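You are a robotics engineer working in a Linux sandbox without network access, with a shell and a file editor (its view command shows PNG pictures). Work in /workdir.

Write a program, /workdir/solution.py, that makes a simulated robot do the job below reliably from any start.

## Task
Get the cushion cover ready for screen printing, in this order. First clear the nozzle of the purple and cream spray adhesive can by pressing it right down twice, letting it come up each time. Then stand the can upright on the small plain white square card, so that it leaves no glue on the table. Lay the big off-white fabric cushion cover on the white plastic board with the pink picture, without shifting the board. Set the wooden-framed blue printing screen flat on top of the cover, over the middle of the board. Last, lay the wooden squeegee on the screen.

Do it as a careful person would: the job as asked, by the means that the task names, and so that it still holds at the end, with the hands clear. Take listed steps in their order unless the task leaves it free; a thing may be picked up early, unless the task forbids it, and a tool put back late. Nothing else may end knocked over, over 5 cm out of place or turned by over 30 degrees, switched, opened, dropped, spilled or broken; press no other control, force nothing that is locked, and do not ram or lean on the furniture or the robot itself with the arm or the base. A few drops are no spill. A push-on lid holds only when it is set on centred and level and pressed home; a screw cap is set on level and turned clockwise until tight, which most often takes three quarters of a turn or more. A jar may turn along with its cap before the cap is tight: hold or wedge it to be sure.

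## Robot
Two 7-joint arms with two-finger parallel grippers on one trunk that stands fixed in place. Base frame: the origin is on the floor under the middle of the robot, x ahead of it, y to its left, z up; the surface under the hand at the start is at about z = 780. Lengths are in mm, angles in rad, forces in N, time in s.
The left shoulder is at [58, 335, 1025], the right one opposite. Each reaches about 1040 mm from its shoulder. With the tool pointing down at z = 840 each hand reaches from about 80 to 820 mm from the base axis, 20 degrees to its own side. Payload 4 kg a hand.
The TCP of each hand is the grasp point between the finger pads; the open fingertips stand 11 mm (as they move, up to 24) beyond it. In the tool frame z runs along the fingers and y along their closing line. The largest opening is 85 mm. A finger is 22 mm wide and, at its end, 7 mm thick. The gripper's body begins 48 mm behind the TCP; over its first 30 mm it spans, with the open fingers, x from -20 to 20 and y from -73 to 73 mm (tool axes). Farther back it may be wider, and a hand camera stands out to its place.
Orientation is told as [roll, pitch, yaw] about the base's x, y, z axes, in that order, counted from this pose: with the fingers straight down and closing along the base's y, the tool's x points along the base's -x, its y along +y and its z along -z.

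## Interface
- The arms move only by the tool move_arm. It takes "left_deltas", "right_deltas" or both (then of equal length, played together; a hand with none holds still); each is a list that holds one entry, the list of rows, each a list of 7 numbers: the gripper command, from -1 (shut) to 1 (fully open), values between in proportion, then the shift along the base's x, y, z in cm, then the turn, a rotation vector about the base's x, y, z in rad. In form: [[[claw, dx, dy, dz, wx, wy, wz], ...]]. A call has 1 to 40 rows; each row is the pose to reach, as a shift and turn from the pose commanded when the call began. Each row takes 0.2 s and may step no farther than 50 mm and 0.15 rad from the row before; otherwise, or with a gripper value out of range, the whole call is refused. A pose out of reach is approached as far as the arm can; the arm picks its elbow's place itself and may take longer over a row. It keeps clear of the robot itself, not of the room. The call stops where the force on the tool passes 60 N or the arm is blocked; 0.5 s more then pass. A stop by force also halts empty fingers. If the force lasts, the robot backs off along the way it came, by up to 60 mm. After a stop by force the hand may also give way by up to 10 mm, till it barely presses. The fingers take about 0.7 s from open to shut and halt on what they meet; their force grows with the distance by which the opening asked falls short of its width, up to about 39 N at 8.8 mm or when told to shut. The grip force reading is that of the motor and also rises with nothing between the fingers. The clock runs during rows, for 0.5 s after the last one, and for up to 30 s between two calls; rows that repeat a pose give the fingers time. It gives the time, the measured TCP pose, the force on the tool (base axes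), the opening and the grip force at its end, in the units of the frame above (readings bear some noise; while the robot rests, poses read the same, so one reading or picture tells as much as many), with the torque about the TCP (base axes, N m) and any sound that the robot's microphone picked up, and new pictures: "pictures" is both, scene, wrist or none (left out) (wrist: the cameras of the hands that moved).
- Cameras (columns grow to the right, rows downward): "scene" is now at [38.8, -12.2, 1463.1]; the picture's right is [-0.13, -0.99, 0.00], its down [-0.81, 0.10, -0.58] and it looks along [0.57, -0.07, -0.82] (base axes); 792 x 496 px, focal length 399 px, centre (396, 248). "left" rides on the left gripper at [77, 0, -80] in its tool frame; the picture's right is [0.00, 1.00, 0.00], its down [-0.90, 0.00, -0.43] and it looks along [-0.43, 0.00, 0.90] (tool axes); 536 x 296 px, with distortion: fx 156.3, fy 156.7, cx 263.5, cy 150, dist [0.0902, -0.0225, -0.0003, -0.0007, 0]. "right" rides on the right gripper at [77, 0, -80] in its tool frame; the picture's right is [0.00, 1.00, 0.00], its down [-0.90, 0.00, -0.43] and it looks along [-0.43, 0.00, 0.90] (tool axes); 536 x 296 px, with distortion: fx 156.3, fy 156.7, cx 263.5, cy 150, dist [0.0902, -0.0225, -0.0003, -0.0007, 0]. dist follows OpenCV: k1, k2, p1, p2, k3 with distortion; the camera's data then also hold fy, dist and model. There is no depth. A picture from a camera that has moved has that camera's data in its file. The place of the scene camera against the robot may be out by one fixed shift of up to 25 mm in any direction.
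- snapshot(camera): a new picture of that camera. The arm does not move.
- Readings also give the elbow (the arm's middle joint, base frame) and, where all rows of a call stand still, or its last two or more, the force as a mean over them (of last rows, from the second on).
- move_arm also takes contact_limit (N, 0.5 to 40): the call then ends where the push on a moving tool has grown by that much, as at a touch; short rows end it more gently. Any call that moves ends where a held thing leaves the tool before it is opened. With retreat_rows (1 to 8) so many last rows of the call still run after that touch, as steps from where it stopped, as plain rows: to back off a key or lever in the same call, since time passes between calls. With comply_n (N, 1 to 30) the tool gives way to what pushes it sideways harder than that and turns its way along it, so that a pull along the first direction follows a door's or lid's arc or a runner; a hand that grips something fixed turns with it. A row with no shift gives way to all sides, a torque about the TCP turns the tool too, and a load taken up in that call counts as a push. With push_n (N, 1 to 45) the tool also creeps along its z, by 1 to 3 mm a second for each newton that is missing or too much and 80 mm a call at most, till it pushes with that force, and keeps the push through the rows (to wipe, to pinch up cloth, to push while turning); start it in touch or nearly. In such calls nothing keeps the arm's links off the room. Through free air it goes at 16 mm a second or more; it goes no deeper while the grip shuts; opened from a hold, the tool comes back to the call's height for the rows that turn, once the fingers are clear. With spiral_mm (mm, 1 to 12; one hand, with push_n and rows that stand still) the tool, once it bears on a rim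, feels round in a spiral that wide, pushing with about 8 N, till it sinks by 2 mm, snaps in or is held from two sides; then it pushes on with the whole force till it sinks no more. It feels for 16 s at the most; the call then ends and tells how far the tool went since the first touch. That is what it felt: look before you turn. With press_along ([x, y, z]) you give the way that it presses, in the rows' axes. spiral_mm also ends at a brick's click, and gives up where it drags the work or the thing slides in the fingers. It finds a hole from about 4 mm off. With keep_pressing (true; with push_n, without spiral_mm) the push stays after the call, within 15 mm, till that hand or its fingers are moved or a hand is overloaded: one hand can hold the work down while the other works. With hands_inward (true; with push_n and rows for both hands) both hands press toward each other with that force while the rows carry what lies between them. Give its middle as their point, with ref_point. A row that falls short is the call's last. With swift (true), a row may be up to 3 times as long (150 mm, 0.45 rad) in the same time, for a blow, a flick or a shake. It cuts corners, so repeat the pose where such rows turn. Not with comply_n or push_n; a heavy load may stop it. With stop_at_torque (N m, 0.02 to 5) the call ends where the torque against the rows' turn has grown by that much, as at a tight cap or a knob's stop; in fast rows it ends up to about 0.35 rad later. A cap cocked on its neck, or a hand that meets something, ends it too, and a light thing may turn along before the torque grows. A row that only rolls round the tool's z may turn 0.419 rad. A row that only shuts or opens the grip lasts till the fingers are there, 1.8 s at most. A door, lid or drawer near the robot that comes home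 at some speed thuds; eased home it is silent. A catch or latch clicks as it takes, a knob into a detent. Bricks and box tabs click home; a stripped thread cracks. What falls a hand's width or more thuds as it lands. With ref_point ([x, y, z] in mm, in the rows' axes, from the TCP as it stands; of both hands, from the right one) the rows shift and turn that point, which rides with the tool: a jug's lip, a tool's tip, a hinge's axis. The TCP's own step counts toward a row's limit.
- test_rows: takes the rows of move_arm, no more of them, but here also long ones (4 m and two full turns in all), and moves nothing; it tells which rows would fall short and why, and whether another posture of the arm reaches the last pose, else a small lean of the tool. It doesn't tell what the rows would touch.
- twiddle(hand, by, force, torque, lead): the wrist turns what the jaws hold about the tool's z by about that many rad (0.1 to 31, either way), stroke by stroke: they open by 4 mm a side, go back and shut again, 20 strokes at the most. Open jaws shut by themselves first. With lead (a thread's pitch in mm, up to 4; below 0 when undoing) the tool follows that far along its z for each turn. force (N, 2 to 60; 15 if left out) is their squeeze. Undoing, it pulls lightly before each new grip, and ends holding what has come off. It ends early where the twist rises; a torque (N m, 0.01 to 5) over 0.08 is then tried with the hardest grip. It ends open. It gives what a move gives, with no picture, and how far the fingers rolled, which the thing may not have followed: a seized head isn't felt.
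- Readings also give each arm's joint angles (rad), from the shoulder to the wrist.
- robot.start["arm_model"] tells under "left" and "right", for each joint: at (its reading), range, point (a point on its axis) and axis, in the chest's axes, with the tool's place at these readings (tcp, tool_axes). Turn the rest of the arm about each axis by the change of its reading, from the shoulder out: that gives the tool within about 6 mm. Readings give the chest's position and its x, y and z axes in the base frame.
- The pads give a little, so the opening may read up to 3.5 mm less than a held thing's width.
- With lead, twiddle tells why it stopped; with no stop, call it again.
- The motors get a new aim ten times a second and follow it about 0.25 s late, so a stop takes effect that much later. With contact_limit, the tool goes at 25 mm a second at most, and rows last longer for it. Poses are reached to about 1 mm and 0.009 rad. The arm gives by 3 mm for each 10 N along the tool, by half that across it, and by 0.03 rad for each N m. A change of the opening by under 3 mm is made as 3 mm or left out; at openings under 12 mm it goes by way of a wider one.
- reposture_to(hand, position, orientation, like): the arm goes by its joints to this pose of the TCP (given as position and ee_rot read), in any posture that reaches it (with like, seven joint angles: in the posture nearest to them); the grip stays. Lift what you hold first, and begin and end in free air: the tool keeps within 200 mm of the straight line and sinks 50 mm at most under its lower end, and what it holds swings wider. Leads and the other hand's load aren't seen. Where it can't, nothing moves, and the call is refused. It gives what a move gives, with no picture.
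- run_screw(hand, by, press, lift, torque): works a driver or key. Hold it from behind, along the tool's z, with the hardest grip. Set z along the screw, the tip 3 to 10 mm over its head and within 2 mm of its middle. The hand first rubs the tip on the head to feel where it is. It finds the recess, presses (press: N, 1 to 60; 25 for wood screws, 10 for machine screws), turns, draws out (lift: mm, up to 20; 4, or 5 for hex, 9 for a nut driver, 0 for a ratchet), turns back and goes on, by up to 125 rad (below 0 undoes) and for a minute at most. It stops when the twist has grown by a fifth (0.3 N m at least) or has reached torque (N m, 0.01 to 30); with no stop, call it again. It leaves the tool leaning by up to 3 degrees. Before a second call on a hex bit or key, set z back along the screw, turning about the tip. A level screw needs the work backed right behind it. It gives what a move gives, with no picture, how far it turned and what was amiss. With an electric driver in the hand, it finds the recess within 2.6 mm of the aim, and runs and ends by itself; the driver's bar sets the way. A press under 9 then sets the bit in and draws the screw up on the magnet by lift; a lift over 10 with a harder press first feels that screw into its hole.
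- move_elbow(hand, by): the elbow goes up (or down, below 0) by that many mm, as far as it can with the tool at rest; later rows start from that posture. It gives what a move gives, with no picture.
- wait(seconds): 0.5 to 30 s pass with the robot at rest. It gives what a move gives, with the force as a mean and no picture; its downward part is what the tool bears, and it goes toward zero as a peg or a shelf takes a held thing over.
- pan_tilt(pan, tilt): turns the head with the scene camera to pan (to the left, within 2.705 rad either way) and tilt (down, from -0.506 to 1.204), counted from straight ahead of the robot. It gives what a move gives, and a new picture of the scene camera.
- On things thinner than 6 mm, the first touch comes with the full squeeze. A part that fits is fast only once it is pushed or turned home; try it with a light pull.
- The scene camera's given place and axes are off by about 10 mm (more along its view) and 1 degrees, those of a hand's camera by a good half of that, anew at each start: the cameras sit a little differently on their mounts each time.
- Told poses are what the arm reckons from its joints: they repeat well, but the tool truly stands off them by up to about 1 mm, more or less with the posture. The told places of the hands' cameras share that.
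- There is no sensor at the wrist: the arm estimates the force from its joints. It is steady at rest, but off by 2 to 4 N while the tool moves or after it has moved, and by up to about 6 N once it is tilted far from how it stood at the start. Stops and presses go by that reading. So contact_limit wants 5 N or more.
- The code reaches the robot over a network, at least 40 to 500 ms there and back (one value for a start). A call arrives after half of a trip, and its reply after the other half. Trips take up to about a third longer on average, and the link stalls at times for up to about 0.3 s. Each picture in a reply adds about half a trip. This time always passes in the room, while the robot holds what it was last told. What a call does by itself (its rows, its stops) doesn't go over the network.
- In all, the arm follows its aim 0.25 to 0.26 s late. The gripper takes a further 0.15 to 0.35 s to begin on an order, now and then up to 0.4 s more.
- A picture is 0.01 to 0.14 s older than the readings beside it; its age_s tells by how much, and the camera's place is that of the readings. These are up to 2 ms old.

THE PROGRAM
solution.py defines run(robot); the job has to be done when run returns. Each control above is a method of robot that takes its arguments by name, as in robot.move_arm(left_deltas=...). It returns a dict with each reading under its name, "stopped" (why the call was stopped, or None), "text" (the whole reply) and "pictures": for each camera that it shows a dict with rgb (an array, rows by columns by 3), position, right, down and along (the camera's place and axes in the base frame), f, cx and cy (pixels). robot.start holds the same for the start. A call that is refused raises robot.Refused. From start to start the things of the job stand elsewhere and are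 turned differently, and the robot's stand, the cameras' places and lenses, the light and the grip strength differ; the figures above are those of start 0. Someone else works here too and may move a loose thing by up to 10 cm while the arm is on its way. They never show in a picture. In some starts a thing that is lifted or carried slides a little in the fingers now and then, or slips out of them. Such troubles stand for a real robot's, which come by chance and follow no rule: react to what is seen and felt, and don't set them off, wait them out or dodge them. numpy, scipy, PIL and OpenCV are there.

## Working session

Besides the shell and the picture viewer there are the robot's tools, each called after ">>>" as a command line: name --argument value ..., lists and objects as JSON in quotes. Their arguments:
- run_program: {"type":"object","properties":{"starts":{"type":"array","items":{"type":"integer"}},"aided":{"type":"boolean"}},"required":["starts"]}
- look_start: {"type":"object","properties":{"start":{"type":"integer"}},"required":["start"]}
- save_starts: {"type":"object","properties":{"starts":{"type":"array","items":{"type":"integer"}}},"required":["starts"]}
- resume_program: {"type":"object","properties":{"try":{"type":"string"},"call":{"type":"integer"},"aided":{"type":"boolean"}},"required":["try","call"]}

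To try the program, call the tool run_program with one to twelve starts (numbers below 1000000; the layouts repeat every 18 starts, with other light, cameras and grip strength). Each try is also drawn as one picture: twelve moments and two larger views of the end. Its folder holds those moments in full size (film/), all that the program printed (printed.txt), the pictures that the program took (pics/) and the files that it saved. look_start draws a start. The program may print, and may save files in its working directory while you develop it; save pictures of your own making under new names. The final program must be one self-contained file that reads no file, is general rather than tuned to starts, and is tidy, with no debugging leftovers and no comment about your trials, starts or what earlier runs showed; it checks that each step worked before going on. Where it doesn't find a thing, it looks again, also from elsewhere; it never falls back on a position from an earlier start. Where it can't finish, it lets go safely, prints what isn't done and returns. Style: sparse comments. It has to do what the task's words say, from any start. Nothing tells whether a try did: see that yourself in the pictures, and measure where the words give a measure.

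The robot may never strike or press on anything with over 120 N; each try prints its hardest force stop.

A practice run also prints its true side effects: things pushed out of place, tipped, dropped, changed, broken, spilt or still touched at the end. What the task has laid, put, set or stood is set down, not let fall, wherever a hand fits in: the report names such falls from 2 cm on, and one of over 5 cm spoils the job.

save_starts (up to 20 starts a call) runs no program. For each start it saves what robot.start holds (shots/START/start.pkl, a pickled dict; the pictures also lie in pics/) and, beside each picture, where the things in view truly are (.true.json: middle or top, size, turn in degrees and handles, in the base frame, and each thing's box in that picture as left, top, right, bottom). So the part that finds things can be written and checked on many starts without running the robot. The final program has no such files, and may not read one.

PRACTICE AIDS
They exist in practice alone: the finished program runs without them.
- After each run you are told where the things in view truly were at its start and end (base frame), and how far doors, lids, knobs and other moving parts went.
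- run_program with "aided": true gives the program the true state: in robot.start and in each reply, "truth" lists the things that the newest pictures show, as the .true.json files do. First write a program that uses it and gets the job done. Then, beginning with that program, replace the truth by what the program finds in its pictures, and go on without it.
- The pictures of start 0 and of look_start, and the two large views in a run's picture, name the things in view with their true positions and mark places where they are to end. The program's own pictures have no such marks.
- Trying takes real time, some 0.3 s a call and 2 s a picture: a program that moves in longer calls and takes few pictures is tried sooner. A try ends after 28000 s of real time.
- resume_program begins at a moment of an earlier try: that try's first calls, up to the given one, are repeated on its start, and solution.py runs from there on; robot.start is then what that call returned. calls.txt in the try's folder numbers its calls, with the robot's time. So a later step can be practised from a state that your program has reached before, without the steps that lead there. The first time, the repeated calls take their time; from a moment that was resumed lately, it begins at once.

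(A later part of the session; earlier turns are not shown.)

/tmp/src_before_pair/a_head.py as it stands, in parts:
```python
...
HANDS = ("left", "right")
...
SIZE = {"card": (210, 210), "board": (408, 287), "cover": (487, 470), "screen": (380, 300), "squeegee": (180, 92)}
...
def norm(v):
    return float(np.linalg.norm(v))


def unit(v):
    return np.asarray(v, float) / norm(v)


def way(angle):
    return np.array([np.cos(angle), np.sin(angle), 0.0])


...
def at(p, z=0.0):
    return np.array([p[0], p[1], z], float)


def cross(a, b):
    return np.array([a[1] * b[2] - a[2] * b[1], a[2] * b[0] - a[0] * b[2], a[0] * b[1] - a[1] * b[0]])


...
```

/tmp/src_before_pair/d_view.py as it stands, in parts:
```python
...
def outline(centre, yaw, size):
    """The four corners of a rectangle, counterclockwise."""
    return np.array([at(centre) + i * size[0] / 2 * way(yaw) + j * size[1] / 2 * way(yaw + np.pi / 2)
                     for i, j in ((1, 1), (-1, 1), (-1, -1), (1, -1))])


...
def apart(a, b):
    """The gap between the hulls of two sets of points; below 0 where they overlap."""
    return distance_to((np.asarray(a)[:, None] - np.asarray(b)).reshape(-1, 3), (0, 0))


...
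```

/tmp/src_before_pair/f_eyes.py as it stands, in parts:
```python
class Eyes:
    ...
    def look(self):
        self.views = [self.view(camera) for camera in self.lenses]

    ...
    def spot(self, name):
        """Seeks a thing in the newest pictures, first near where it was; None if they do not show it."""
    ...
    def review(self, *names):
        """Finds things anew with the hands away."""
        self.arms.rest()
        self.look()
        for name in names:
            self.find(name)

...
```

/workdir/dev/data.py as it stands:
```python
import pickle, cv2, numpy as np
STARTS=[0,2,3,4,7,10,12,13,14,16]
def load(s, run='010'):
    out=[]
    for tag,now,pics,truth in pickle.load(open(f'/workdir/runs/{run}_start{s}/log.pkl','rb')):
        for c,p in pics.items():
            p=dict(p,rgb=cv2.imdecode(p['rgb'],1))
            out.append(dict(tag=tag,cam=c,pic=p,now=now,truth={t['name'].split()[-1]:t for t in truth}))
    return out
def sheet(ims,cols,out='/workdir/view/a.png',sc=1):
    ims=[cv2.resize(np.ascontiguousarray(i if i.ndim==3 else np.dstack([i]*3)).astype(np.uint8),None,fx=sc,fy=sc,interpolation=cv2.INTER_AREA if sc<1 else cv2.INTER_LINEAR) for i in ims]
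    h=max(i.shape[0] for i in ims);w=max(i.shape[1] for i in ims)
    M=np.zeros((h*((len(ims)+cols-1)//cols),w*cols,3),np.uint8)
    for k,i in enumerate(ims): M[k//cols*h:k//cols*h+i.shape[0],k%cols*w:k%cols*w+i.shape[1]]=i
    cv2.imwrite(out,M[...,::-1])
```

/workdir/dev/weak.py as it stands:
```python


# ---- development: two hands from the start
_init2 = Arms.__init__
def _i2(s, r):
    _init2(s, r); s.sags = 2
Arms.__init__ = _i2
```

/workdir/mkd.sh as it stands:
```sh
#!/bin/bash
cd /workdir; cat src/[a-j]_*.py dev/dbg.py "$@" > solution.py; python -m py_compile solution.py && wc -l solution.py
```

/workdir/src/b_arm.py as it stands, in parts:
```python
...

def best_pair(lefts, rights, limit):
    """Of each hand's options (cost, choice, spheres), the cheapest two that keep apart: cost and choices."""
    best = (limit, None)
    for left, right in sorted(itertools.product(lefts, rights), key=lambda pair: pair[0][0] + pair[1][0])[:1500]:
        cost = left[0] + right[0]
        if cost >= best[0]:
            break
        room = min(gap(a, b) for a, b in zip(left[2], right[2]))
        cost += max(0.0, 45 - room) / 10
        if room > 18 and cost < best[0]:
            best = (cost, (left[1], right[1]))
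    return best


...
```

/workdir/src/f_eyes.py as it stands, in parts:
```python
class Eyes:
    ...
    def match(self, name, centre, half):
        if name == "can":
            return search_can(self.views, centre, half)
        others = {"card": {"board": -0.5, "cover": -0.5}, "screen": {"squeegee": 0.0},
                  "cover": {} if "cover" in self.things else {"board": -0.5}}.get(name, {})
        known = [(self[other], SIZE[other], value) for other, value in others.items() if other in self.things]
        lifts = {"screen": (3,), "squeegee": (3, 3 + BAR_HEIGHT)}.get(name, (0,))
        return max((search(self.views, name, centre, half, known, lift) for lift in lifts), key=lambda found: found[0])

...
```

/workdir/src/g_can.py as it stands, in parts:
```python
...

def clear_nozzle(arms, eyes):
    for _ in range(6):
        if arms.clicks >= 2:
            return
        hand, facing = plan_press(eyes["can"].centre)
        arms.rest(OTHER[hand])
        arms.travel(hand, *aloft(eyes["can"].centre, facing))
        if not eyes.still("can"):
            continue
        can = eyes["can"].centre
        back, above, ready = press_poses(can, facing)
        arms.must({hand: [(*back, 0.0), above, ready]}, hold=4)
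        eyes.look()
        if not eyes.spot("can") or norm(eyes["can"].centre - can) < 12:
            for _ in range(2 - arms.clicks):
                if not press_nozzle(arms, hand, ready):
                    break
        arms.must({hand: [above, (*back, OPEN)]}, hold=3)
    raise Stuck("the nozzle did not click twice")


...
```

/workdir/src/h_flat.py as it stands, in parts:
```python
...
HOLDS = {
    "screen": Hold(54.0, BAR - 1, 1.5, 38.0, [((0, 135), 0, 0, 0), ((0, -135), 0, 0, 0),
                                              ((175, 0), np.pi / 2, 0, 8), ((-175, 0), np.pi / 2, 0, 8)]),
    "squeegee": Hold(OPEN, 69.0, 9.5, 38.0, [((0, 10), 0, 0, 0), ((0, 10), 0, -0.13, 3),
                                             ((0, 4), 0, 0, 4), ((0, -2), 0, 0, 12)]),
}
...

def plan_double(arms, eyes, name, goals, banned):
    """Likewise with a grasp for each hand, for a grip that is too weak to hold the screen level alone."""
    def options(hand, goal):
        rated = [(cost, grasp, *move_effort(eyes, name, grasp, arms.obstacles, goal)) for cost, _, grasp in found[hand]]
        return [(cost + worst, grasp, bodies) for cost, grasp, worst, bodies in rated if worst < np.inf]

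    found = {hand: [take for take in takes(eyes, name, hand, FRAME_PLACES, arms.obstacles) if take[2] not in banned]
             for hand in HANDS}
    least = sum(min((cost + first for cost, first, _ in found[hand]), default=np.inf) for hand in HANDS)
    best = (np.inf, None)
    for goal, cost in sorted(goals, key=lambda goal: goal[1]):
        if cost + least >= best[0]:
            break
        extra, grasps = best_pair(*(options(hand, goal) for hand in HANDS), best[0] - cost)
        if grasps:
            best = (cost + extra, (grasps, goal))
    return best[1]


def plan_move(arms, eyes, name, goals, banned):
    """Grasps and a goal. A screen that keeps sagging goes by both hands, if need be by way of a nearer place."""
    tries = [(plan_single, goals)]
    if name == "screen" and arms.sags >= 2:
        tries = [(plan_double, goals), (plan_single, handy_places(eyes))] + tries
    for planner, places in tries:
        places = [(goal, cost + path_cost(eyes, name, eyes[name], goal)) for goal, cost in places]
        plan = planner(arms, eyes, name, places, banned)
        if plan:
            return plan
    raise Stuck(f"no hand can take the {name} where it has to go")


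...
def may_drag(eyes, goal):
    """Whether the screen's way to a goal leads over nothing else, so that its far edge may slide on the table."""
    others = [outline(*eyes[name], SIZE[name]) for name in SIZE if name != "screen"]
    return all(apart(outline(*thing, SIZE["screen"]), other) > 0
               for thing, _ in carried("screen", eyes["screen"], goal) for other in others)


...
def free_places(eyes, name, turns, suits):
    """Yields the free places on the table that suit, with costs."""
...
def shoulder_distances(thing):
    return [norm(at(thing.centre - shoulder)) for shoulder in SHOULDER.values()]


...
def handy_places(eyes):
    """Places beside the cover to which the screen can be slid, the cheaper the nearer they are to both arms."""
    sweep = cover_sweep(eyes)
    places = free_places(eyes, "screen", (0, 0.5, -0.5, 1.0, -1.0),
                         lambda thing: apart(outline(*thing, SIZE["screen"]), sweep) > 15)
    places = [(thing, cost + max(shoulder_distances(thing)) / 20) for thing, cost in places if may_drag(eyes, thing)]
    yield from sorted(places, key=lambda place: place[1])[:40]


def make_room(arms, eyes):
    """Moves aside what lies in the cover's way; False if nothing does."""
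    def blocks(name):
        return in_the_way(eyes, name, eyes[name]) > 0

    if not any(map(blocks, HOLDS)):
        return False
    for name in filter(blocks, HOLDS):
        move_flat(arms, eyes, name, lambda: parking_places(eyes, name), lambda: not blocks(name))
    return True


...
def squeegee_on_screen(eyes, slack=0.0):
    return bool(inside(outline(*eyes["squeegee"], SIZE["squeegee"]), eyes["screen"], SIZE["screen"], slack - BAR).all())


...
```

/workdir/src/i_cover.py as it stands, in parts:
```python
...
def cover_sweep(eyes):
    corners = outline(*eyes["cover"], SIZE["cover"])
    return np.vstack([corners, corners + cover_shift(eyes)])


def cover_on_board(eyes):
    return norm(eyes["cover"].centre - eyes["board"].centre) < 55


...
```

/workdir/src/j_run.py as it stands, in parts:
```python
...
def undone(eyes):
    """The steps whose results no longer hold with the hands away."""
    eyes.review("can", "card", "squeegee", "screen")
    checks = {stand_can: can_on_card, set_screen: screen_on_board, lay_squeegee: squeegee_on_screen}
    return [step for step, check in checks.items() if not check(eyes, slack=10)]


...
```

```bash
cd /workdir && awk '/plan_press/{f=1} /plan_stand/{f=0} f' runs/031_start444/trace.txt | cut -c1-170 | head -70; grep "spot can" runs/031_start444/trace.txt | head -2; ls runs/031_start444/pics | head -60 | tr '\n' ' '; cat dev/laid.py | head -40; cat dev/env.py
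```

```text
15 plan_press  -> (left -0.53) 
26   swing l[ 703.  329. 1071.] F[-2. -0.  2.] w85.3 el1425 dq0.04 by0.95 in11.1 
30   swing l[ 672.  -30. 1075.] F[-1. -1.  4.] w85.3 el1373 dq0.02 by0.96 in3.5 
30 search_can  -> (0.85 (772,-81,0)) 
30 spot can -> (766,-86,0) 
33   play 9 l[ 762.  -83. 1044.] F[-2. -0.  5.] w0.0 el1298 err 1   g27
33 search_can  -> (0.92 (776,-82,0)) 
33 spot can -> (755,-105,0) 
36   play 7 l[ 671.  -30. 1077.] F[-1. -1.  5.] w85.3 el1375 err 1   g0
36 plan_press  -> (left -0.56) 
36   play 1 l[ 662.  -46. 1076.] F[-2.  2.  5.] w85.3 el1373 err 1   g0
36 search_can  -> (0.85 (775,-80,0)) 
36 spot can -> (766,-86,0) 
36 plan_press  -> (left -0.54) 
38   play 1 l[ 672.  -32. 1076.] F[-2. -1.  4.] w85.3 el1373 err 1   g0
38 search_can  -> (0.85 (771,-82,0)) 
38 spot can -> (766,-86,0) 
41   play 9 l[ 761.  -83. 1044.] F[-2. -1.  5.] w0.0 el1300 err 1   g27
41 search_can  -> (0.92 (776,-82,0)) 
41 spot can -> (756,-104,0) 
44   play 7 l[ 672.  -31. 1076.] F[-1. -0.  4.] w84.8 el1373 err 1   g0
44 plan_press  -> (left -0.56) 
44   play 1 l[ 663.  -45. 1076.] F[-2.  0.  5.] w84.8 el1373 err 1   g0
44 search_can  -> (0.85 (776,-78,0)) 
44 spot can -> (766,-87,0) 
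44 plan_press  -> (left -0.54) 
46   play 1 l[ 672.  -32. 1076.] F[-3. -2.  5.] w84.8 el1373 err 1   g0
46 search_can  -> (0.86 (772,-82,0)) 
46 spot can -> (766,-86,0) 
49   play 9 l[ 761.  -82. 1044.] F[-3. -1.  5.] w0.0 el1298 err 1   g28
49 search_can  -> (0.92 (776,-82,0)) 
49 spot can -> (766,-86,0) 
53   play 11 l[ 762.  -84. 1023.] F[-4.  3. 25.] w0.0 el1277 err 22  click g24
54   play 3 l[ 762.  -84. 1044.] F[-1. -0.  5.] w0.0 el1297 err 1   g28
57   play 11 l[ 762.  -84. 1023.] F[-4.  0. 24.] w0.0 el1278 err 22  click g24
58   play 3 l[ 761.  -83. 1044.] F[-3. -1.  5.] w0.0 el1298 err 1   g27
60   play 7 l[ 672.  -31. 1076.] F[-2. -1.  5.] w85.3 el1373 err 1   g0
15 spot can -> (767,-86,0) 
30 spot can -> (766,-86,0) 
000_left.json 000_left.png 000_right.json 000_right.png 000_scene.json 000_scene.png 001_scene.json 001_scene.png 005_left.json 005_left.png 006_right.json 006_right.png 010_scene.json 010_scene.png 011_left.json 011_left.png 012_right.json 012_right.png 016_scene.json 016_scene.png 017_left.json 017_left.png 018_right.json 018_right.png 020_scene.json 020_scene.png 021_left.json 021_left.png 022_right.json 022_right.png 025_scene.json 025_scene.png 026_left.json 026_left.png 027_right.json 027_right.png 029_scene.json 029_scene.png 030_left.json 030_left.png 031_right.json 031_right.png 033_scene.json 033_scene.png 034_left.json 034_left.png 035_right.json 035_right.png 038_scene.json 038_scene.png 039_left.json 039_left.png 040_right.json 040_right.png 042_scene.json 042_scene.png 043_left.json 043_left.png 044_right.json 044_right.png """Scene picture just after the cover was laid."""
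import sys,glob,cv2,re,json,numpy as np
run=sys.argv[1]; ims=[]
for s in sys.argv[2:]:
    d=f'/workdir/runs/{run}_start{s}'
    L=open(d+'/trace.txt').read().splitlines()
    i=max(k for k,l in enumerate(L) if 'draw_cover' in l)
    t=float(next(l for l in L[i:] if 'spot cover' in l).split()[0])
    calls=[l.split() for l in open(d+'/calls.txt') if l[0].isdigit()]
    snaps=[float(c[1]) for c in calls if c[3] in('snapshot','pan_tilt')]
    pics=sorted(f for f in glob.glob(d+'/pics/*.png') if '/000_' not in f)
    assert len(pics)==len(snaps),(len(pics),len(snaps))
    f=next(p for p,ts in zip(pics,snaps) if ts>=t-1 and 'scene' in p)
    im=cv2.imread(f)[110:480,170:570] if int(s)%18!=16 else cv2.resize(cv2.imread(f)[110:295,260:460],None,fx=2,fy=2,interpolation=cv2.INTER_CUBIC)
    cv2.putText(im,s,(5,20),0,0.7,(0,255,255),2); ims.append(im)
while len(ims)%4: ims.append(0*ims[0])
cv2.imwrite('/tmp/m.png',np.vstack([np.hstack(ims[i:i+4]) for i in range(0,len(ims),4)]))
import sys,glob,time
sys.path.insert(0,'/workdir/dev')
from data import *
for f in sorted(glob.glob('/workdir/src/[a-j]_*.py')): exec(compile(open(f).read(),f,'exec'))
np.set_printoptions(precision=1, suppress=True, linewidth=200)
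class Fake:
    def __init__(s,now): s.start=now
def robot_balls(now):
    A=Arms(Fake(now)); return np.vstack([A.balls(h) for h in HANDS]+[column(h) for h in HANDS])
def views_of(D,L,tags):
    return [View(L[d['cam']],d['pic'],robot_balls(d['now'])) for d in D if d['tag'] in tags]
def lenses(): return {c:Lens(c) for c in ('scene','left','right')}
import pickle
def setup(s):
    D=load(s); L=lenses(); E=pickle.load(open('/workdir/dev/cal.pkl','rb'))[s][0]
    for k in L: L[k].error=E[k]
    return D,L
def true_of(D,tag):
    T={}
    for d in D:
        if d['tag']==tag: T.update(d['truth'])
    return T
```

```bash
cd /workdir && cat dev/jumps.py; python dev/jumps.py 2>&1 | tail -40; grep -l "spot can -> None" runs/*/trace.txt; cat dev/p5.py
```

```text
import glob,re,collections,numpy as np
first=collections.defaultdict(list)
for f in sorted(glob.glob('runs/0*/trace.txt')):
    s=int(re.search(r'start(\d+)',f).group(1)); seen={}
    for l in open(f):
        m=re.match(r'(\d+) spot (\w+) -> \((-?\d+),(-?\d+),(-?\d+)\)',l)
        if m:
            t,n,x,y,a=m.groups(); p=np.array([int(x),int(y)])
            if n not in seen: first[s%18,n].append((f[5:-10],p))
            elif np.linalg.norm(p-seen[n])>15 and n in('card','board'): print('jump',f,t,n,seen[n],p)
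            seen[n]=p
for k,v in sorted(first.items()):
    med=np.median([p for _,p in v],axis=0)
    for f,p in v:
        if np.linalg.norm(p-med)>10: print(k,f,p,med)
for L in range(18):
    print(L,{n:tuple(int(x) for x in np.median([p for _,p in first[L,n]],axis=0)) for n in ('can','card','squeegee','screen') if first[L,n]})
(10, 'can') 017_start226 [741 -24] [919.  76.]
(10, 'can') 018_start226 [741 -24] [919.  76.]
(10, 'can') 019_start226 [741 -23] [919.  76.]
(10, 'screen') 017_start226 [335  96] [394. 433.]
(10, 'screen') 018_start226 [335  96] [394. 433.]
(10, 'screen') 019_start226 [335  96] [394. 433.]
(10, 'squeegee') 017_start226 [476 215] [640. 344.]
(10, 'squeegee') 018_start226 [477 215] [640. 344.]
(10, 'squeegee') 019_start226 [477 216] [640. 344.]
0 {'can': (784, 55), 'card': (983, -60), 'squeegee': (691, 244), 'screen': (398, 345)}
1 {'can': (776, -10), 'card': (970, -134), 'squeegee': (640, 345), 'screen': (465, 660)}
2 {'can': (732, -6), 'card': (888, -199), 'squeegee': (640, 343), 'screen': (398, 499)}
3 {'can': (750, 95), 'card': (994, -156), 'squeegee': (641, 194), 'screen': (374, 492)}
4 {'can': (796, 188), 'card': (805, -9), 'squeegee': (641, 394), 'screen': (306, 647)}
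5 {'can': (874, 158), 'card': (987, -41), 'squeegee': (690, 294), 'screen': (399, 567)}
6 {'can': (848, 275), 'card': (861, -96), 'squeegee': (689, 393), 'screen': (401, 563)}
7 {'can': (767, 182), 'card': (943, 58), 'squeegee': (690, 394), 'screen': (376, 552)}
8 {'can': (750, 2), 'card': (850, -408), 'squeegee': (640, 294), 'screen': (371, 545)}
9 {'can': (813, 149), 'card': (899, -113), 'squeegee': (690, 344), 'screen': (387, 475)}
10 {'can': (919, 76), 'card': (698, -24), 'squeegee': (640, 344), 'screen': (394, 433)}
11 {'can': (790, 160), 'card': (860, -159), 'squeegee': (691, 394), 'screen': (400, 598)}
12 {'can': (766, -86), 'card': (1008, -95), 'squeegee': (690, 343), 'screen': (414, 412)}
13 {'can': (802, 121), 'card': (1006, -10), 'squeegee': (740, 394), 'screen': (465, 519)}
14 {'can': (938, 134), 'card': (919, -55), 'squeegee': (640, 394), 'screen': (463, 662)}
15 {'can': (776, -62), 'card': (1010, -261), 'squeegee': (640, 195), 'screen': (345, 371)}
16 {'can': (561, -106), 'card': (328, 133), 'squeegee': (661, -194), 'screen': (946, -325)}
17 {'can': (829, -15), 'card': (964, -178), 'squeegee': (640, 344), 'screen': (296, 497)}
"""Two-hand feasibility."""
import sys
_b=sys.argv[1:]; sys.argv=['x']
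exec(open('/workdir/dev/p3.py').read())
def pair_trial(A,E):
    o=[]
    h,a,off,b=plan_stand(A,E); E['can']=Thing(E['card'].centre+off,0)
    for _ in range(2):
      for n in ('screen','squeegee'):
        if in_the_way(E,n,E[n])>0:
            g,goal=plan_move(A,E,n,parking_places(E,n),set())
            if n=='screen': o.append(f'park {f(goal.centre)} {"drag" if may_drag(E,goal) else "LIFT"}')
            E[n]=goal
    E['cover']=Thing(E['cover'].centre+cover_shift(E),0); A.sags=2
    for _ in range(4):
        t=time.process_time()
        g,goal=plan_move(A,E,'screen',turns_to(E['screen'],E['board'],E["board"].centre,8),set())
        mis=np.degrees(wrap(goal.yaw-E["board"].yaw,np.pi)); drag=may_drag(E,goal); E['screen']=goal
        o.append(f'{len(g)}h {f(goal.centre) if drag else "set"} mis {mis:.0f} {time.process_time()-t:.0f}s')
        if not drag and abs(mis)<23: break
    return o+['OK' if len(g)==2 else 'FAIL']
for seed in (range(int(_b[1]),int(_b[2])) if _b[1]!='-' else map(int,_b[2:])):
    A,E=(world(seed) if _b[0]=='real' else made(seed)[:2])
    s=f(E['screen'].centre)+'%d'%np.degrees(wrap(E['screen'].yaw,np.pi))
    try: print(seed,s,' | '.join(pair_trial(A,E)),flush=True)
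    except Stuck as e: print(seed,'STUCK',e)
```

```bash
cd /workdir && python - <<'EOF'
import cv2,numpy as np
d='runs/031_start444/pics/'
a=cv2.imread(d+'020_scene.png'); b=cv2.imread(d+'021_left.png'); c=cv2.imread(d+'022_right.png')
a=cv2.resize(a[50:298,230:626],None,fx=592/248,fy=592/248,interpolation=cv2.INTER_CUBIC)
cv2.imwrite('/tmp/m.png',np.hstack([a,np.vstack([b,c])]))
EOF
```

```text
(no output)
```

View /tmp/m.png

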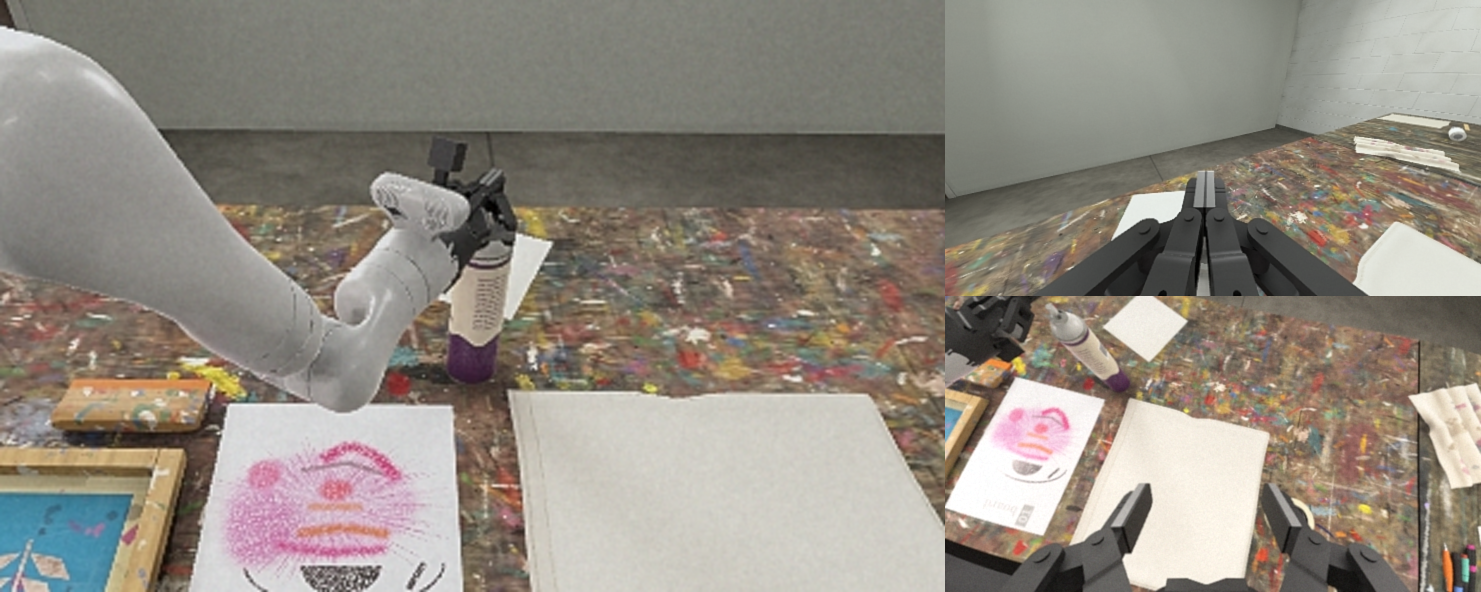

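```bash
cd /workdir && cp -r src /tmp/src_before_balance && python - <<'EOF'
import re
def sub(f,a,b):
    s=open(f).read(); assert s.count(a)==1,(f,a,s.count(a)); open(f,'w').write(s.replace(a,b))

sub('src/g_can.py','''def clear_nozzle(arms, eyes):
    for _ in range(6):
''','''def clear_nozzle(arms, eyes):
    doubted = False
    for _ in range(8):
''')
sub('src/g_can.py','''        eyes.look()
        if not eyes.spot("can") or norm(eyes["can"].centre - can) < 12:
            for _ in range(2 - arms.clicks):
''','''        eyes.look()
        # The hand now hides much of the can, so this view is heeded only once.
        if not doubted and eyes.spot("can") and norm(eyes["can"].centre - can) > 12:
            doubted = True
        else:
            for _ in range(2 - arms.clicks):
''')

sub('src/b_arm.py','''def best_pair(lefts, rights, limit):
    """Of each hand's options (cost, choice, spheres), the cheapest two that keep apart: cost and choices."""
    best = (limit, None)
    for left, right in sorted(itertools.product(lefts, rights), key=lambda pair: pair[0][0] + pair[1][0])[:1500]:
        cost = left[0] + right[0]
        if cost >= best[0]:
''','''def best_pair(lefts, rights, limit, joint_cost=lambda left, right: 0.0):
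    """Of each hand's options (cost, choice, spheres), the cheapest two that keep apart: cost and choices."""
    best = (limit, None)
    pairs = [(a[0] + b[0] + joint_cost(a[1], b[1]), a, b) for a, b in itertools.product(lefts, rights)]
    for cost, left, right in sorted(pairs, key=lambda pair: pair[0])[:1500]:
        if cost >= best[0]:
''')
sub('src/h_flat.py','''def plan_double(arms, eyes, name, goals, banned):
''','''def imbalance(a, b):
    """A cost for the screen's leverage about the line through two grasps; fingers resist it only across their bar."""
    line = unit(at(a.point) - at(b.point) + [1e-3, 0, 0])
    lever = abs(cross(at(a.point), line)[2]) / (abs(line @ way(a.twist)) + abs(line @ way(b.twist)) + 0.01)
    return lever / 50 if lever < 120 else np.inf


def plan_double(arms, eyes, name, goals, banned):
''')
sub('src/h_flat.py','''for hand in HANDS), best[0] - cost)
        if grasps:''','''for hand in HANDS), best[0] - cost, imbalance)
        if grasps:''')
sub('src/h_flat.py','''    """Grasps and a goal. A screen that keeps sagging goes by both hands, if need be by way of a nearer place."""
    tries = [(plan_single, goals)]
    if name == "screen" and arms.sags >= 2:
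        tries = [(plan_double, goals), (plan_single, handy_places(eyes))] + tries
''','''    """Grasps and a goal. A screen that keeps sagging is slid or goes by both hands, if need be from a nearer place."""
    tries = [(plan_single, goals)]
    if name == "screen" and arms.sags >= 2:
        slides = [(goal, cost) for goal, cost in goals if may_drag(eyes, goal)]
        tries = [(plan_single, slides), (plan_double, goals), (plan_single, handy_places(eyes))] + tries
''')
sub('src/h_flat.py','''    sweep = cover_sweep(eyes)
    places = free_places(eyes, "screen", (0, 0.5, -0.5, 1.0, -1.0),
                         lambda thing: apart(outline(*thing, SIZE["screen"]), sweep) > 15)
    places = [(thing, cost + max(shoulder_distances(thing)) / 20) for thing, cost in places if may_drag(eyes, thing)]
''','''    def suits(thing):
        return max(shoulder_distances(thing)) < now - 40 and apart(outline(*thing, SIZE["screen"]), sweep) > 15

    sweep, now = cover_sweep(eyes), max(shoulder_distances(eyes["screen"]))
    places = free_places(eyes, "screen", (0, 0.5, -0.5, 1.0, -1.0), suits)
    places = [(thing, cost + max(shoulder_distances(thing)) / 20) for thing, cost in places if may_drag(eyes, thing)]
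''')
sub('src/h_flat.py','''    for name in filter(blocks, HOLDS):
''','''    for name in filter(blocks, ("squeegee", "screen") if squeegee_on_screen(eyes) else ("screen", "squeegee")):
''')
sub('src/f_eyes.py','''{} if "cover" in self.things else {"board": -0.5}}''','''{"screen": 0.5} if "cover" in self.things else {"board": -0.5}}''')
sub('src/i_cover.py','''def cover_on_board(eyes):
    return norm(eyes["cover"].centre - eyes["board"].centre) < 55
''','''def cover_on_board(eyes, slack=0.0):
    return norm(eyes["cover"].centre - eyes["board"].centre) < 55 + 2 * slack
''')
sub('src/j_run.py','''    eyes.review("can", "card", "squeegee", "screen")
    checks = {stand_can: can_on_card, set_screen: screen_on_board, lay_squeegee: squeegee_on_screen}
''','''    eyes.review("can", "card", "squeegee", "screen", "cover")
    checks = {stand_can: can_on_card, lay_cover: cover_on_board, set_screen: screen_on_board,
              lay_squeegee: squeegee_on_screen}
''')
EOF
awk 'length>120' src/*.py; nproc; export OMP_NUM_THREADS=1; (for r in "0 3" "3 6" "6 9" "9 12" "12 15" "15 18"; do python dev/p5.py real $r > /tmp/p5_${r// /_}.txt 2>&1 & done; wait); cat /tmp/p5_[0-9]*_*.txt | sort -n
```

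```text
2
0 (399,346)89 park (432,471) drag | 2h set mis 0 3s | OK
1 (466,659)-6 2h set mis 45 13s | 2h set mis 0 4s | OK
2 (400,500)-81 park (372,601) drag | 2h set mis 0 5s | OK
3 (374,494)-81 park (395,515) drag | 2h set mis 0 2s | OK
4 (306,647)-78 park (362,703) drag | 2h set mis -15 7s | OK
5 (400,568)67 2h set mis -30 9s | 2h set mis 0 3s | OK
6 (403,565)89 park (443,634) drag | 2h set mis -30 9s | 2h set mis 0 3s | OK
7 (378,553)-65 park (411,678) drag | 1h (359,587) mis 86 24s | 2h set mis 0 2s | OK
8 (371,547)5 2h set mis 15 3s | OK
9 (389,475)-52 park (466,609) drag | 2h set mis 0 3s | OK
10 (396,434)0 park (362,559) drag | 2h set mis 30 21s | 2h set mis 0 4s | OK
11 (400,599)-14 park (438,637) drag | 2h set mis -45 23s | 2h set mis 0 2s | OK
12 (416,413)0 park (416,618) drag | 2h set mis 15 9s | OK
13 (467,519)-82 park (467,674) drag | 2h set mis -45 9s | 2h set mis -0 3s | OK
14 (464,663)0 2h set mis 45 13s | 2h set mis 0 4s | OK
15 (346,371)-76 park (373,472) drag | 2h set mis 0 3s | OK
16 (947,-326)-1 park (939,-354) drag | 1h (899,-285) mis -5 1s | 2h set mis 0 1s | OK
17 (297,498)-86 park (337,567) drag | 2h set mis 0 10s | OK
```

```bash
cd /workdir && ./mkd.sh dev/weak.py
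```

```text
1731 solution.py
```

>>> run_program --starts '[448,432,436,439,442,445,447,444]'

```text
start 448: the program ran to its end; ended at 302 s after 183 calls; force stops 0; side effects: none; picture: runs/032_start448/film.png
truly, at the start (base frame, mm): spray nozzle middle [561.0, -107.0, 1009.0], slid to -0.0 (shut 0.0, open 3.0); spray adhesive can middle [561.0, -107.0, 888.0], turned -6.0 degrees; test card middle [328.0, 132.0, 781.0], turned 29.0 degrees; calico cushion cover middle [867.0, 514.0, 781.0], its own corners [[624.0, 753.0, 782.0], [623.0, 283.0, 781.0], [1110.0, 283.0, 782.0], [1111.0, 750.0, 782.0]], 100% lying open; plastic board middle [905.0, 121.0, 781.0], turned 92.0 degrees; printing screen middle [947.0, -326.0, 791.0], turned 88.0 degrees; squeegee middle [660.0, -194.0, 791.0], turned -90.0 degrees; rubber drum of the hand roller middle [320.0, -700.0, 801.0], turned to -0.2 degrees (shut -36000.0, open 36000.0); hand roller middle [321.0, -795.0, 797.0], turned -90.0 degrees
truly, at the end (base frame, mm): spray nozzle middle [329.0, 132.0, 1010.0], slid to -0.0 (shut 0.0, open 3.0); spray adhesive can middle [329.0, 132.0, 890.0], turned -36.0 degrees; test card middle [328.0, 132.0, 781.0], turned 29.0 degrees; calico cushion cover middle [893.0, 105.0, 783.0], its own corners [[646.0, 336.0, 781.0], [667.0, -129.0, 792.0], [1120.0, -111.0, 790.0], [1132.0, 343.0, 781.0]], 99% lying open; printing screen middle [908.0, 122.0, 795.0], turned 92.0 degrees; squeegee middle [909.0, 120.0, 796.0], turned 16.0 degrees
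truly, parts that move: spray nozzle slides from 0 (shut) to 3 (open) mm: -0 at the start, -0 to 3 on the way, -0 at the end; rubber drum of the hand roller turns from -36000 (shut) to 36000 (open) degrees: -0.2 at the start, -0.2 to -0.2 on the way, -0.2 at the end

start 432: the program ran to its end; ended at 355 s after 209 calls; force stops 0; side effects: none; picture: runs/032_start432/film.png
truly, at the start (base frame, mm): spray nozzle middle [784.0, 55.0, 1009.0], slid to -0.0 (shut 0.0, open 3.0); spray adhesive can middle [784.0, 55.0, 888.0], turned -113.0 degrees; test card middle [983.0, -60.0, 781.0], turned 106.0 degrees; calico cushion cover middle [483.0, -464.0, 781.0], its own corners [[726.0, -703.0, 782.0], [727.0, -233.0, 781.0], [240.0, -233.0, 782.0], [239.0, -700.0, 782.0]], 100% lying open; plastic board middle [446.0, -48.0, 781.0], turned -101.0 degrees; printing screen middle [399.0, 346.0, 791.0], turned -1.0 degrees; squeegee middle [690.0, 244.0, 791.0], turned 90.0 degrees
truly, at the end (base frame, mm): spray nozzle middle [961.0, -71.0, 1010.0], slid to -0.0 (shut 0.0, open 3.0); spray adhesive can middle [961.0, -71.0, 890.0], turned -121.0 degrees; test card middle [983.0, -60.0, 781.0], turned 106.0 degrees; calico cushion cover middle [451.0, -38.0, 782.0], its own corners [[693.0, -277.0, 781.0], [672.0, 183.0, 781.0], [220.0, 185.0, 783.0], [206.0, -271.0, 783.0]], 100% lying open; printing screen middle [440.0, -47.0, 795.0], turned 79.0 degrees; squeegee middle [440.0, -47.0, 796.0], turned 94.0 degrees
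truly, parts that move: spray nozzle slides from 0 (shut) to 3 (open) mm: -0 at the start, -0 to 3 on the way, -0 at the end

start 436: the program ran to its end; ended at 368 s after 209 calls; force stops 0; side effects: none; picture: runs/032_start436/film.png
truly, at the start (base frame, mm): spray nozzle middle [797.0, 188.0, 1009.0], slid to -0.0 (shut 0.0, open 3.0); spray adhesive can middle [797.0, 188.0, 888.0], turned -154.0 degrees; test card middle [805.0, -9.0, 781.0], turned -82.0 degrees; calico cushion cover middle [433.0, -314.0, 781.0], its own corners [[676.0, -553.0, 782.0], [677.0, -83.0, 781.0], [191.0, -83.0, 782.0], [189.0, -550.0, 782.0]], 100% lying open; plastic board middle [331.0, 171.0, 781.0], turned -91.0 degrees; printing screen middle [306.0, 647.0, 791.0], turned -168.0 degrees; squeegee middle [640.0, 394.0, 791.0], turned 90.0 degrees
truly, at the end (base frame, mm): spray nozzle middle [807.0, -8.0, 1010.0], slid to -0.0 (shut 0.0, open 3.0); spray adhesive can middle [807.0, -8.0, 890.0], turned -166.0 degrees; test card middle [805.0, -9.0, 781.0], turned -82.0 degrees; calico cushion cover middle [364.0, 171.0, 782.0], its own corners [[605.0, -66.0, 784.0], [585.0, 397.0, 783.0], [152.0, 397.0, 763.0], [120.0, -57.0, 764.0]], 99% lying open; plastic board middle [331.0, 171.0, 781.0], turned -91.0 degrees; printing screen middle [329.0, 172.0, 795.0], turned -106.0 degrees; squeegee middle [331.0, 172.0, 796.0], turned 134.0 degrees; masking tape roll middle [443.0, -629.0, 803.0], turned 110.0 degrees
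truly, parts that move: spray nozzle slides from 0 (shut) to 3 (open) mm: -0 at the start, -0 to 3 on the way, -0 at the end

start 439: the program ran to its end; ended at 373 s after 232 calls; force stops 0; side effects: none; picture: runs/032_start439/film.png
truly, at the start (base frame, mm): spray nozzle middle [768.0, 181.0, 1009.0], slid to -0.0 (shut 0.0, open 3.0); spray adhesive can middle [768.0, 181.0, 888.0], turned 19.0 degrees; test card middle [943.0, 56.0, 781.0], turned -1.0 degrees; calico cushion cover middle [483.0, -314.0, 781.0], its own corners [[726.0, -553.0, 782.0], [727.0, -83.0, 781.0], [240.0, -83.0, 782.0], [239.0, -550.0, 782.0]], 100% lying open; plastic board middle [496.0, 134.0, 781.0], turned 90.0 degrees; printing screen middle [378.0, 553.0, 791.0], turned 25.0 degrees; squeegee middle [690.0, 394.0, 791.0], turned 90.0 degrees
truly, at the end (base frame, mm): spray nozzle middle [945.0, 57.0, 1010.0], slid to -0.0 (shut 0.0, open 3.0); spray adhesive can middle [945.0, 57.0, 890.0], turned 10.0 degrees; test card middle [943.0, 56.0, 781.0], turned -2.0 degrees; calico cushion cover middle [485.0, 139.0, 782.0], its own corners [[725.0, -102.0, 782.0], [717.0, 360.0, 781.0], [257.0, 368.0, 789.0], [238.0, -92.0, 785.0]], 100% lying open; printing screen middle [495.0, 132.0, 795.0], turned 90.0 degrees; squeegee middle [496.0, 132.0, 796.0], turned 120.0 degrees; masking tape roll middle [493.0, -629.0, 803.0], turned 110.0 degrees
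truly, parts that move: spray nozzle slides from 0 (shut) to 3 (open) mm: -0 at the start, -0 to 3 on the way, -0 at the end

start 442: the program ran to its end; ended at 378 s after 207 calls; force stops 0; side effects: none; picture: runs/032_start442/film.png
truly, at the start (base frame, mm): spray nozzle middle [920.0, 75.0, 1009.0], slid to -0.0 (shut 0.0, open 3.0); spray adhesive can middle [920.0, 75.0, 888.0], turned 165.0 degrees; test card middle [698.0, -25.0, 781.0], turned 0.0 degrees; calico cushion cover middle [433.0, -364.0, 781.0], its own corners [[676.0, -603.0, 782.0], [677.0, -133.0, 781.0], [190.0, -133.0, 781.0], [189.0, -600.0, 782.0]], 100% lying open; plastic board middle [336.0, 96.0, 781.0], turned 94.0 degrees; printing screen middle [396.0, 434.0, 791.0], turned 90.0 degrees; squeegee middle [640.0, 344.0, 791.0], turned 90.0 degrees
truly, at the end (base frame, mm): spray nozzle middle [741.0, -24.0, 1010.0], slid to -0.0 (shut 0.0, open 3.0); spray adhesive can middle [741.0, -24.0, 890.0], turned 154.0 degrees; test card middle [698.0, -25.0, 781.0], turned -1.0 degrees; calico cushion cover middle [359.0, 102.0, 782.0], its own corners [[599.0, -140.0, 782.0], [598.0, 325.0, 781.0], [137.0, 321.0, 762.0], [122.0, -124.0, 748.0]], 100% lying open; printing screen middle [336.0, 97.0, 795.0], turned 94.0 degrees; squeegee middle [335.0, 96.0, 796.0], turned 94.0 degrees; masking tape roll middle [443.0, -679.0, 803.0], turned 110.0 degrees
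truly, parts that move: spray nozzle slides from 0 (shut) to 3 (open) mm: -0 at the start, -0 to 3 on the way, -0 at the end

start 445: the program ran to its end; ended at 345 s after 210 calls; force stops 0; side effects: none; picture: runs/032_start445/film.png
truly, at the start (base frame, mm): spray nozzle middle [803.0, 121.0, 1009.0], slid to -0.0 (shut 0.0, open 3.0); spray adhesive can middle [803.0, 121.0, 888.0], turned 6.0 degrees; test card middle [1007.0, -10.0, 781.0], turned -156.0 degrees; calico cushion cover middle [533.0, -314.0, 781.0], its own corners [[776.0, -553.0, 782.0], [777.0, -83.0, 781.0], [291.0, -83.0, 782.0], [289.0, -550.0, 782.0]], 100% lying open; plastic board middle [546.0, 134.0, 781.0], turned 90.0 degrees; printing screen middle [467.0, 519.0, 791.0], turned -172.0 degrees; squeegee middle [740.0, 394.0, 791.0], turned 90.0 degrees
truly, at the end (base frame, mm): spray nozzle middle [973.0, -30.0, 1010.0], slid to -0.0 (shut 0.0, open 3.0); spray adhesive can middle [973.0, -30.0, 890.0], turned -8.0 degrees; test card middle [1007.0, -10.0, 781.0], turned -156.0 degrees; calico cushion cover middle [537.0, 137.0, 782.0], its own corners [[779.0, -101.0, 781.0], [773.0, 362.0, 781.0], [305.0, 363.0, 790.0], [293.0, -98.0, 782.0]], 100% lying open; printing screen middle [546.0, 132.0, 795.0], turned -89.0 degrees; squeegee middle [546.0, 132.0, 796.0], turned 91.0 degrees; masking tape roll middle [543.0, -629.0, 803.0], turned 110.0 degrees
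truly, parts that move: spray nozzle slides from 0 (shut) to 3 (open) mm: -0 at the start, -0 to 3 on the way, -0 at the end

start 447: the program ran to its end; ended at 306 s after 202 calls; force stops 0; side effects: none; picture: runs/032_start447/film.png
truly, at the start (base frame, mm): spray nozzle middle [776.0, -62.0, 1009.0], slid to -0.0 (shut 0.0, open 3.0); spray adhesive can middle [776.0, -62.0, 888.0], turned 99.0 degrees; test card middle [1009.0, -262.0, 781.0], turned -86.0 degrees; calico cushion cover middle [433.0, -514.0, 781.0], its own corners [[676.0, -753.0, 782.0], [677.0, -283.0, 781.0], [190.0, -283.0, 782.0], [189.0, -750.0, 782.0]], 100% lying open; plastic board middle [361.0, -64.0, 781.0], turned -90.0 degrees; printing screen middle [346.0, 371.0, 791.0], turned -166.0 degrees; squeegee middle [640.0, 194.0, 791.0], turned 90.0 degrees
truly, at the end (base frame, mm): spray nozzle middle [984.0, -261.0, 1010.0], slid to -0.0 (shut 0.0, open 3.0); spray adhesive can middle [984.0, -261.0, 890.0], turned 82.0 degrees; test card middle [1009.0, -262.0, 781.0], turned -86.0 degrees; calico cushion cover middle [370.0, -57.0, 782.0], its own corners [[613.0, -293.0, 782.0], [605.0, 167.0, 781.0], [151.0, 166.0, 762.0], [137.0, -289.0, 752.0]], 100% lying open; printing screen middle [358.0, -64.0, 795.0], turned -90.0 degrees; squeegee middle [361.0, -65.0, 796.0], turned 90.0 degrees
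truly, parts that move: spray nozzle slides from 0 (shut) to 3 (open) mm: -0 at the start, -0 to 3 on the way, -0 at the end

start 444: the program ran to its end; ended at 309 s after 185 calls; force stops 0; side effects: none; picture: runs/032_start444/film.png
truly, at the start (base frame, mm): spray nozzle middle [767.0, -87.0, 1009.0], slid to -0.0 (shut 0.0, open 3.0); spray adhesive can middle [767.0, -87.0, 888.0], turned 163.0 degrees; test card middle [1009.0, -97.0, 781.0], turned -24.0 degrees; calico cushion cover middle [483.0, -364.0, 781.0], its own corners [[726.0, -603.0, 782.0], [727.0, -133.0, 781.0], [241.0, -133.0, 782.0], [239.0, -600.0, 782.0]], 100% lying open; plastic board middle [496.0, 84.0, 781.0], turned 90.0 degrees; printing screen middle [416.0, 413.0, 791.0], turned 90.0 degrees; squeegee middle [690.0, 344.0, 791.0], turned 90.0 degrees
truly, at the end (base frame, mm): spray adhesive can middle [963.0, -94.0, 890.0], turned 159.0 degrees; test card middle [1009.0, -97.0, 781.0], turned -24.0 degrees; calico cushion cover middle [486.0, 87.0, 783.0], its own corners [[728.0, -150.0, 783.0], [720.0, 309.0, 782.0], [262.0, 315.0, 786.0], [240.0, -144.0, 785.0]], 100% lying open; printing screen middle [497.0, 80.0, 795.0], turned 105.0 degrees; squeegee middle [498.0, 80.0, 796.0], turned 90.0 degrees; masking tape roll middle [494.0, -679.0, 803.0], turned 110.0 degrees
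truly, parts that move: spray nozzle slides from 0 (shut) to 3 (open) mm: -0 at the start, -0 to 3 on the way, -0 at the end
```

```bash
cd /workdir && for d in runs/032_start*; do echo $d $(tail -2 $d/trace.txt | tr '\n' ' ') $(grep -c plan_press $d/trace.txt); done; python dev/sum.py 032 | sed 's/[0-9]* spot card -> None  ; //g' | cut -c1-420
```

```text
runs/032_start432 354 search -> (0.69 (451,-39,0)) 354 spot cover -> (450,-40,-1) 1
runs/032_start436 368 search -> (0.66 (362,169,0)) 368 spot cover -> (360,170,1) 1
runs/032_start439 373 search -> (0.68 (486,138,0)) 373 spot cover -> (485,137,-1) 1
runs/032_start442 377 search -> (0.59 (361,97,0)) 377 spot cover -> (356,101,-1) 1
runs/032_start444 309 search -> (0.68 (487,87,0)) 309 spot cover -> (487,87,-1) 1
runs/032_start445 345 search -> (0.70 (538,136,0)) 345 spot cover -> (537,136,-0) 1
runs/032_start447 306 search -> (0.68 (370,-59,0)) 306 spot cover -> (369,-59,1) 1
runs/032_start448 301 search -> (0.64 (893,106,0)) 301 spot cover -> (897,113,2) 1
== 432 (L0) T354 g44 droop0.00 el1187 press1 stand2 move4 drag1 | 
   62   play 7 r[784.  55. 951.] F[ 4.  0. -0.] w64.0 el1275 er..STOP stopped in row 3 (right hand): the force on the tool changed by as muc  g43 ; 62 lower {r:917.00} -> False  ; 229 pinch w3.3 w5.2 True ; drawn 1.00 w2.2 w3.0 ; 299   play 7 l[469.  86. 817.] F[-3.  0. -3.] w28.1 el1349 r..STOP stopped in row 7 (right hand): the force on the tool changed by as muc  g40 ; 301   play 3 l[470.  86. 814.] F[-1.  0.  0.]
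== 436 (L4) T368 g20 droop0.00 el1113 press1 stand1 move4 drag2 | 
   193 pinch w2.7 w2.0 True ; drawn 0.00 w2.7 w0.0 ; 251 pinch w3.7 w4.4 True ; drawn 1.00 w3.7 w2.4
== 439 (L7) T373 g42 droop0.00 el1079 press1 stand2 move5 drag1 | 
   81   play 7 l[801. 160. 950.] F[-1.  4.  2.] w64.0 el1292 er..STOP stopped in row 4 (left hand): the force on the tool changed by as much  g41 ; 81 lower {l:917.00} -> False  ; 123   play 7 l[943.  58. 928.] F[1. 3. 1.] w64.0 el1199 err ..STOP stopped in row 7 (left hand): the force on the tool changed by as much  g39 ; 124 lower {l:917.00} -> False  ; 228 spot board -> None  ; 236 pinch w1.9 w2.4 True ; drawn 1.0
== 442 (L10) T377 g39 droop0.00 el1214 press1 stand1 move5 drag1 | 
   194 pinch w2.4 w3.1 True ; drawn 1.00 w2.4 w3.1
== 444 (L12) T309 g34 droop0.00 el1188 press1 stand1 move4 drag1 | 
   112   play 8 l[415. 458. 813.] F[-1. -2. -1.] w27.9 el1390 e..STOP stopped in row 8 (left hand): the force on the tool changed by as much  g31 ; 114   play 2 l[415. 458. 813.] F[-0. -2. -2.] w27.9 el1390 e..STOP stopped in row 2 (left hand): the force on the tool changed by as much  g31 ; 114 lower {l:805.13} -> False  ; 193 pinch w2.1 True ; drawn 1.00 w2.3 w2.1
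== 445 (L13) T345 g43 droop0.00 el1107 press1 stand1 move5 drag1 | 
   186 pinch w2.8 w2.5 True ; drawn 1.00 w2.5 w1.9
== 447 (L15) T306 g35 droop0.00 el1193 press1 stand1 move5 drag1 | 
   101   play 7 l[497. 479. 844.] F[-3.  1. -0.] w18.4 el1371 e..STOP stopped in row 5 (left hand): the held thing left the tool; the comman  g0 ; 189 pinch w2.9 w2.9 True ; drawn 1.00 w2.9 w2.9
== 448 (L16) T301 g22 droop0.03 el1039 press1 stand1 move4 drag1 | 
   193 pinch w4.8 w2.4 True ; drawn 1.00 w4.4 w2.4
```

```bash
cd /workdir && grep -h click runs/031_start437/trace.txt runs/031_start446/trace.txt | cut -c1-120; cat dev/jumps2.py; python dev/jumps2.py | tail -30 | cut -c1-160
```

```text
41   play 11 l[ 867.  159. 1023.] F[ 0.  2. 21.] w0.0 el1273 err 22  click g31
45   play 11 l[ 867.  158. 1023.] F[ 0.  1. 22.] w0.0 el1273 err 22  click g30
39   play 11 l[ 931.  136. 1023.] F[-2.  1. 17.] w0.0 el1237 err 22  click g28
43   play 11 l[ 930.  135. 1023.] F[-1.  1. 18.] w0.0 el1238 err 22  click g29
import glob,re,collections,numpy as np
for f in sorted(glob.glob('runs/0*/trace.txt')):
    seen={}; held={}
    for l in open(f):
        if ' play ' in l:
            g=re.search(r'g(\d+)$',l.strip())
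            if g and int(g.group(1))>10:
                for n in held: 
                    for m in re.finditer(r'[lr]\[\s*(-?\d+)\.\s+(-?\d+)\.',l):
                        if np.linalg.norm(np.array([int(m.group(1)),int(m.group(2))])-seen[n])<{'cover':330,'screen':190}.get(n,40): held[n]=True
        m=re.match(r'(\d+) spot (\w+) -> \((-?\d+),(-?\d+),(-?\d+)\)',l)
        if m:
            t,n,x,y,a=m.groups(); p=np.array([int(x),int(y)])
            if n in seen and not held[n] and np.linalg.norm(p-seen[n])>10: print('jump',f,t,n,seen[n],p)
            seen[n]=p; held[n]=False
jump runs/020_start3/trace.txt 1893 cover [ 345 -125] [ 350 -102]
jump runs/020_start3/trace.txt 1909 cover [ 350 -102] [ 345 -125]
jump runs/020_start3/trace.txt 1938 cover [ 345 -125] [ 350 -102]
jump runs/020_start3/trace.txt 1954 cover [ 350 -102] [ 344 -125]
jump runs/020_start3/trace.txt 1990 cover [ 344 -125] [ 350 -101]
jump runs/020_start3/trace.txt 2006 cover [ 350 -101] [ 344 -125]
jump runs/020_start3/trace.txt 2036 cover [ 344 -125] [ 350 -101]
jump runs/020_start3/trace.txt 2054 cover [ 350 -101] [ 345 -125]
jump runs/020_start3/trace.txt 2082 cover [ 345 -125] [350 -91]
jump runs/020_start3/trace.txt 2098 cover [350 -91] [ 344 -125]
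jump runs/020_start3/trace.txt 2127 cover [ 344 -125] [ 350 -102]
jump runs/021_start13/trace.txt 258 cover [521  27] [523  37]
jump runs/021_start13/trace.txt 269 cover [523  37] [521  27]
jump runs/021_start3/trace.txt 245 cover [ 354 -130] [ 364 -123]
jump runs/021_start3/trace.txt 256 cover [ 364 -123] [ 354 -130]
jump runs/021_start7/trace.txt 266 cover [473 -41] [476  34]
jump runs/021_start7/trace.txt 278 cover [476  34] [473 -41]
jump runs/022_start12/trace.txt 39 can [ 756 -102] [766 -88]
jump runs/022_start13/trace.txt 480 cover [509  33] [515  45]
jump runs/022_start13/trace.txt 490 cover [515  45] [510  34]
jump runs/023_start141/trace.txt 196 cover [ 434 -520] [361 -56]
jump runs/024_start416/trace.txt 224 cover [ 433 -370] [362  64]
jump runs/024_start425/trace.txt 242 squeegee [626 324] [626 339]
jump runs/024_start427/trace.txt 222 cover [ 533 -319] [535 137]
jump runs/028_start419/trace.txt 204 cover [ 483 -420] [485 -10]
jump runs/028_start430/trace.txt 248 cover [866 520] [897 128]
jump runs/030_start417/trace.txt 243 cover [ 433 -520] [361  -2]
jump runs/031_start436/trace.txt 304 cover [ 434 -319] [358 176]
jump runs/031_start444/trace.txt 36 can [ 755 -105] [766 -86]
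jump runs/031_start444/trace.txt 44 can [ 756 -104] [766 -87]
```

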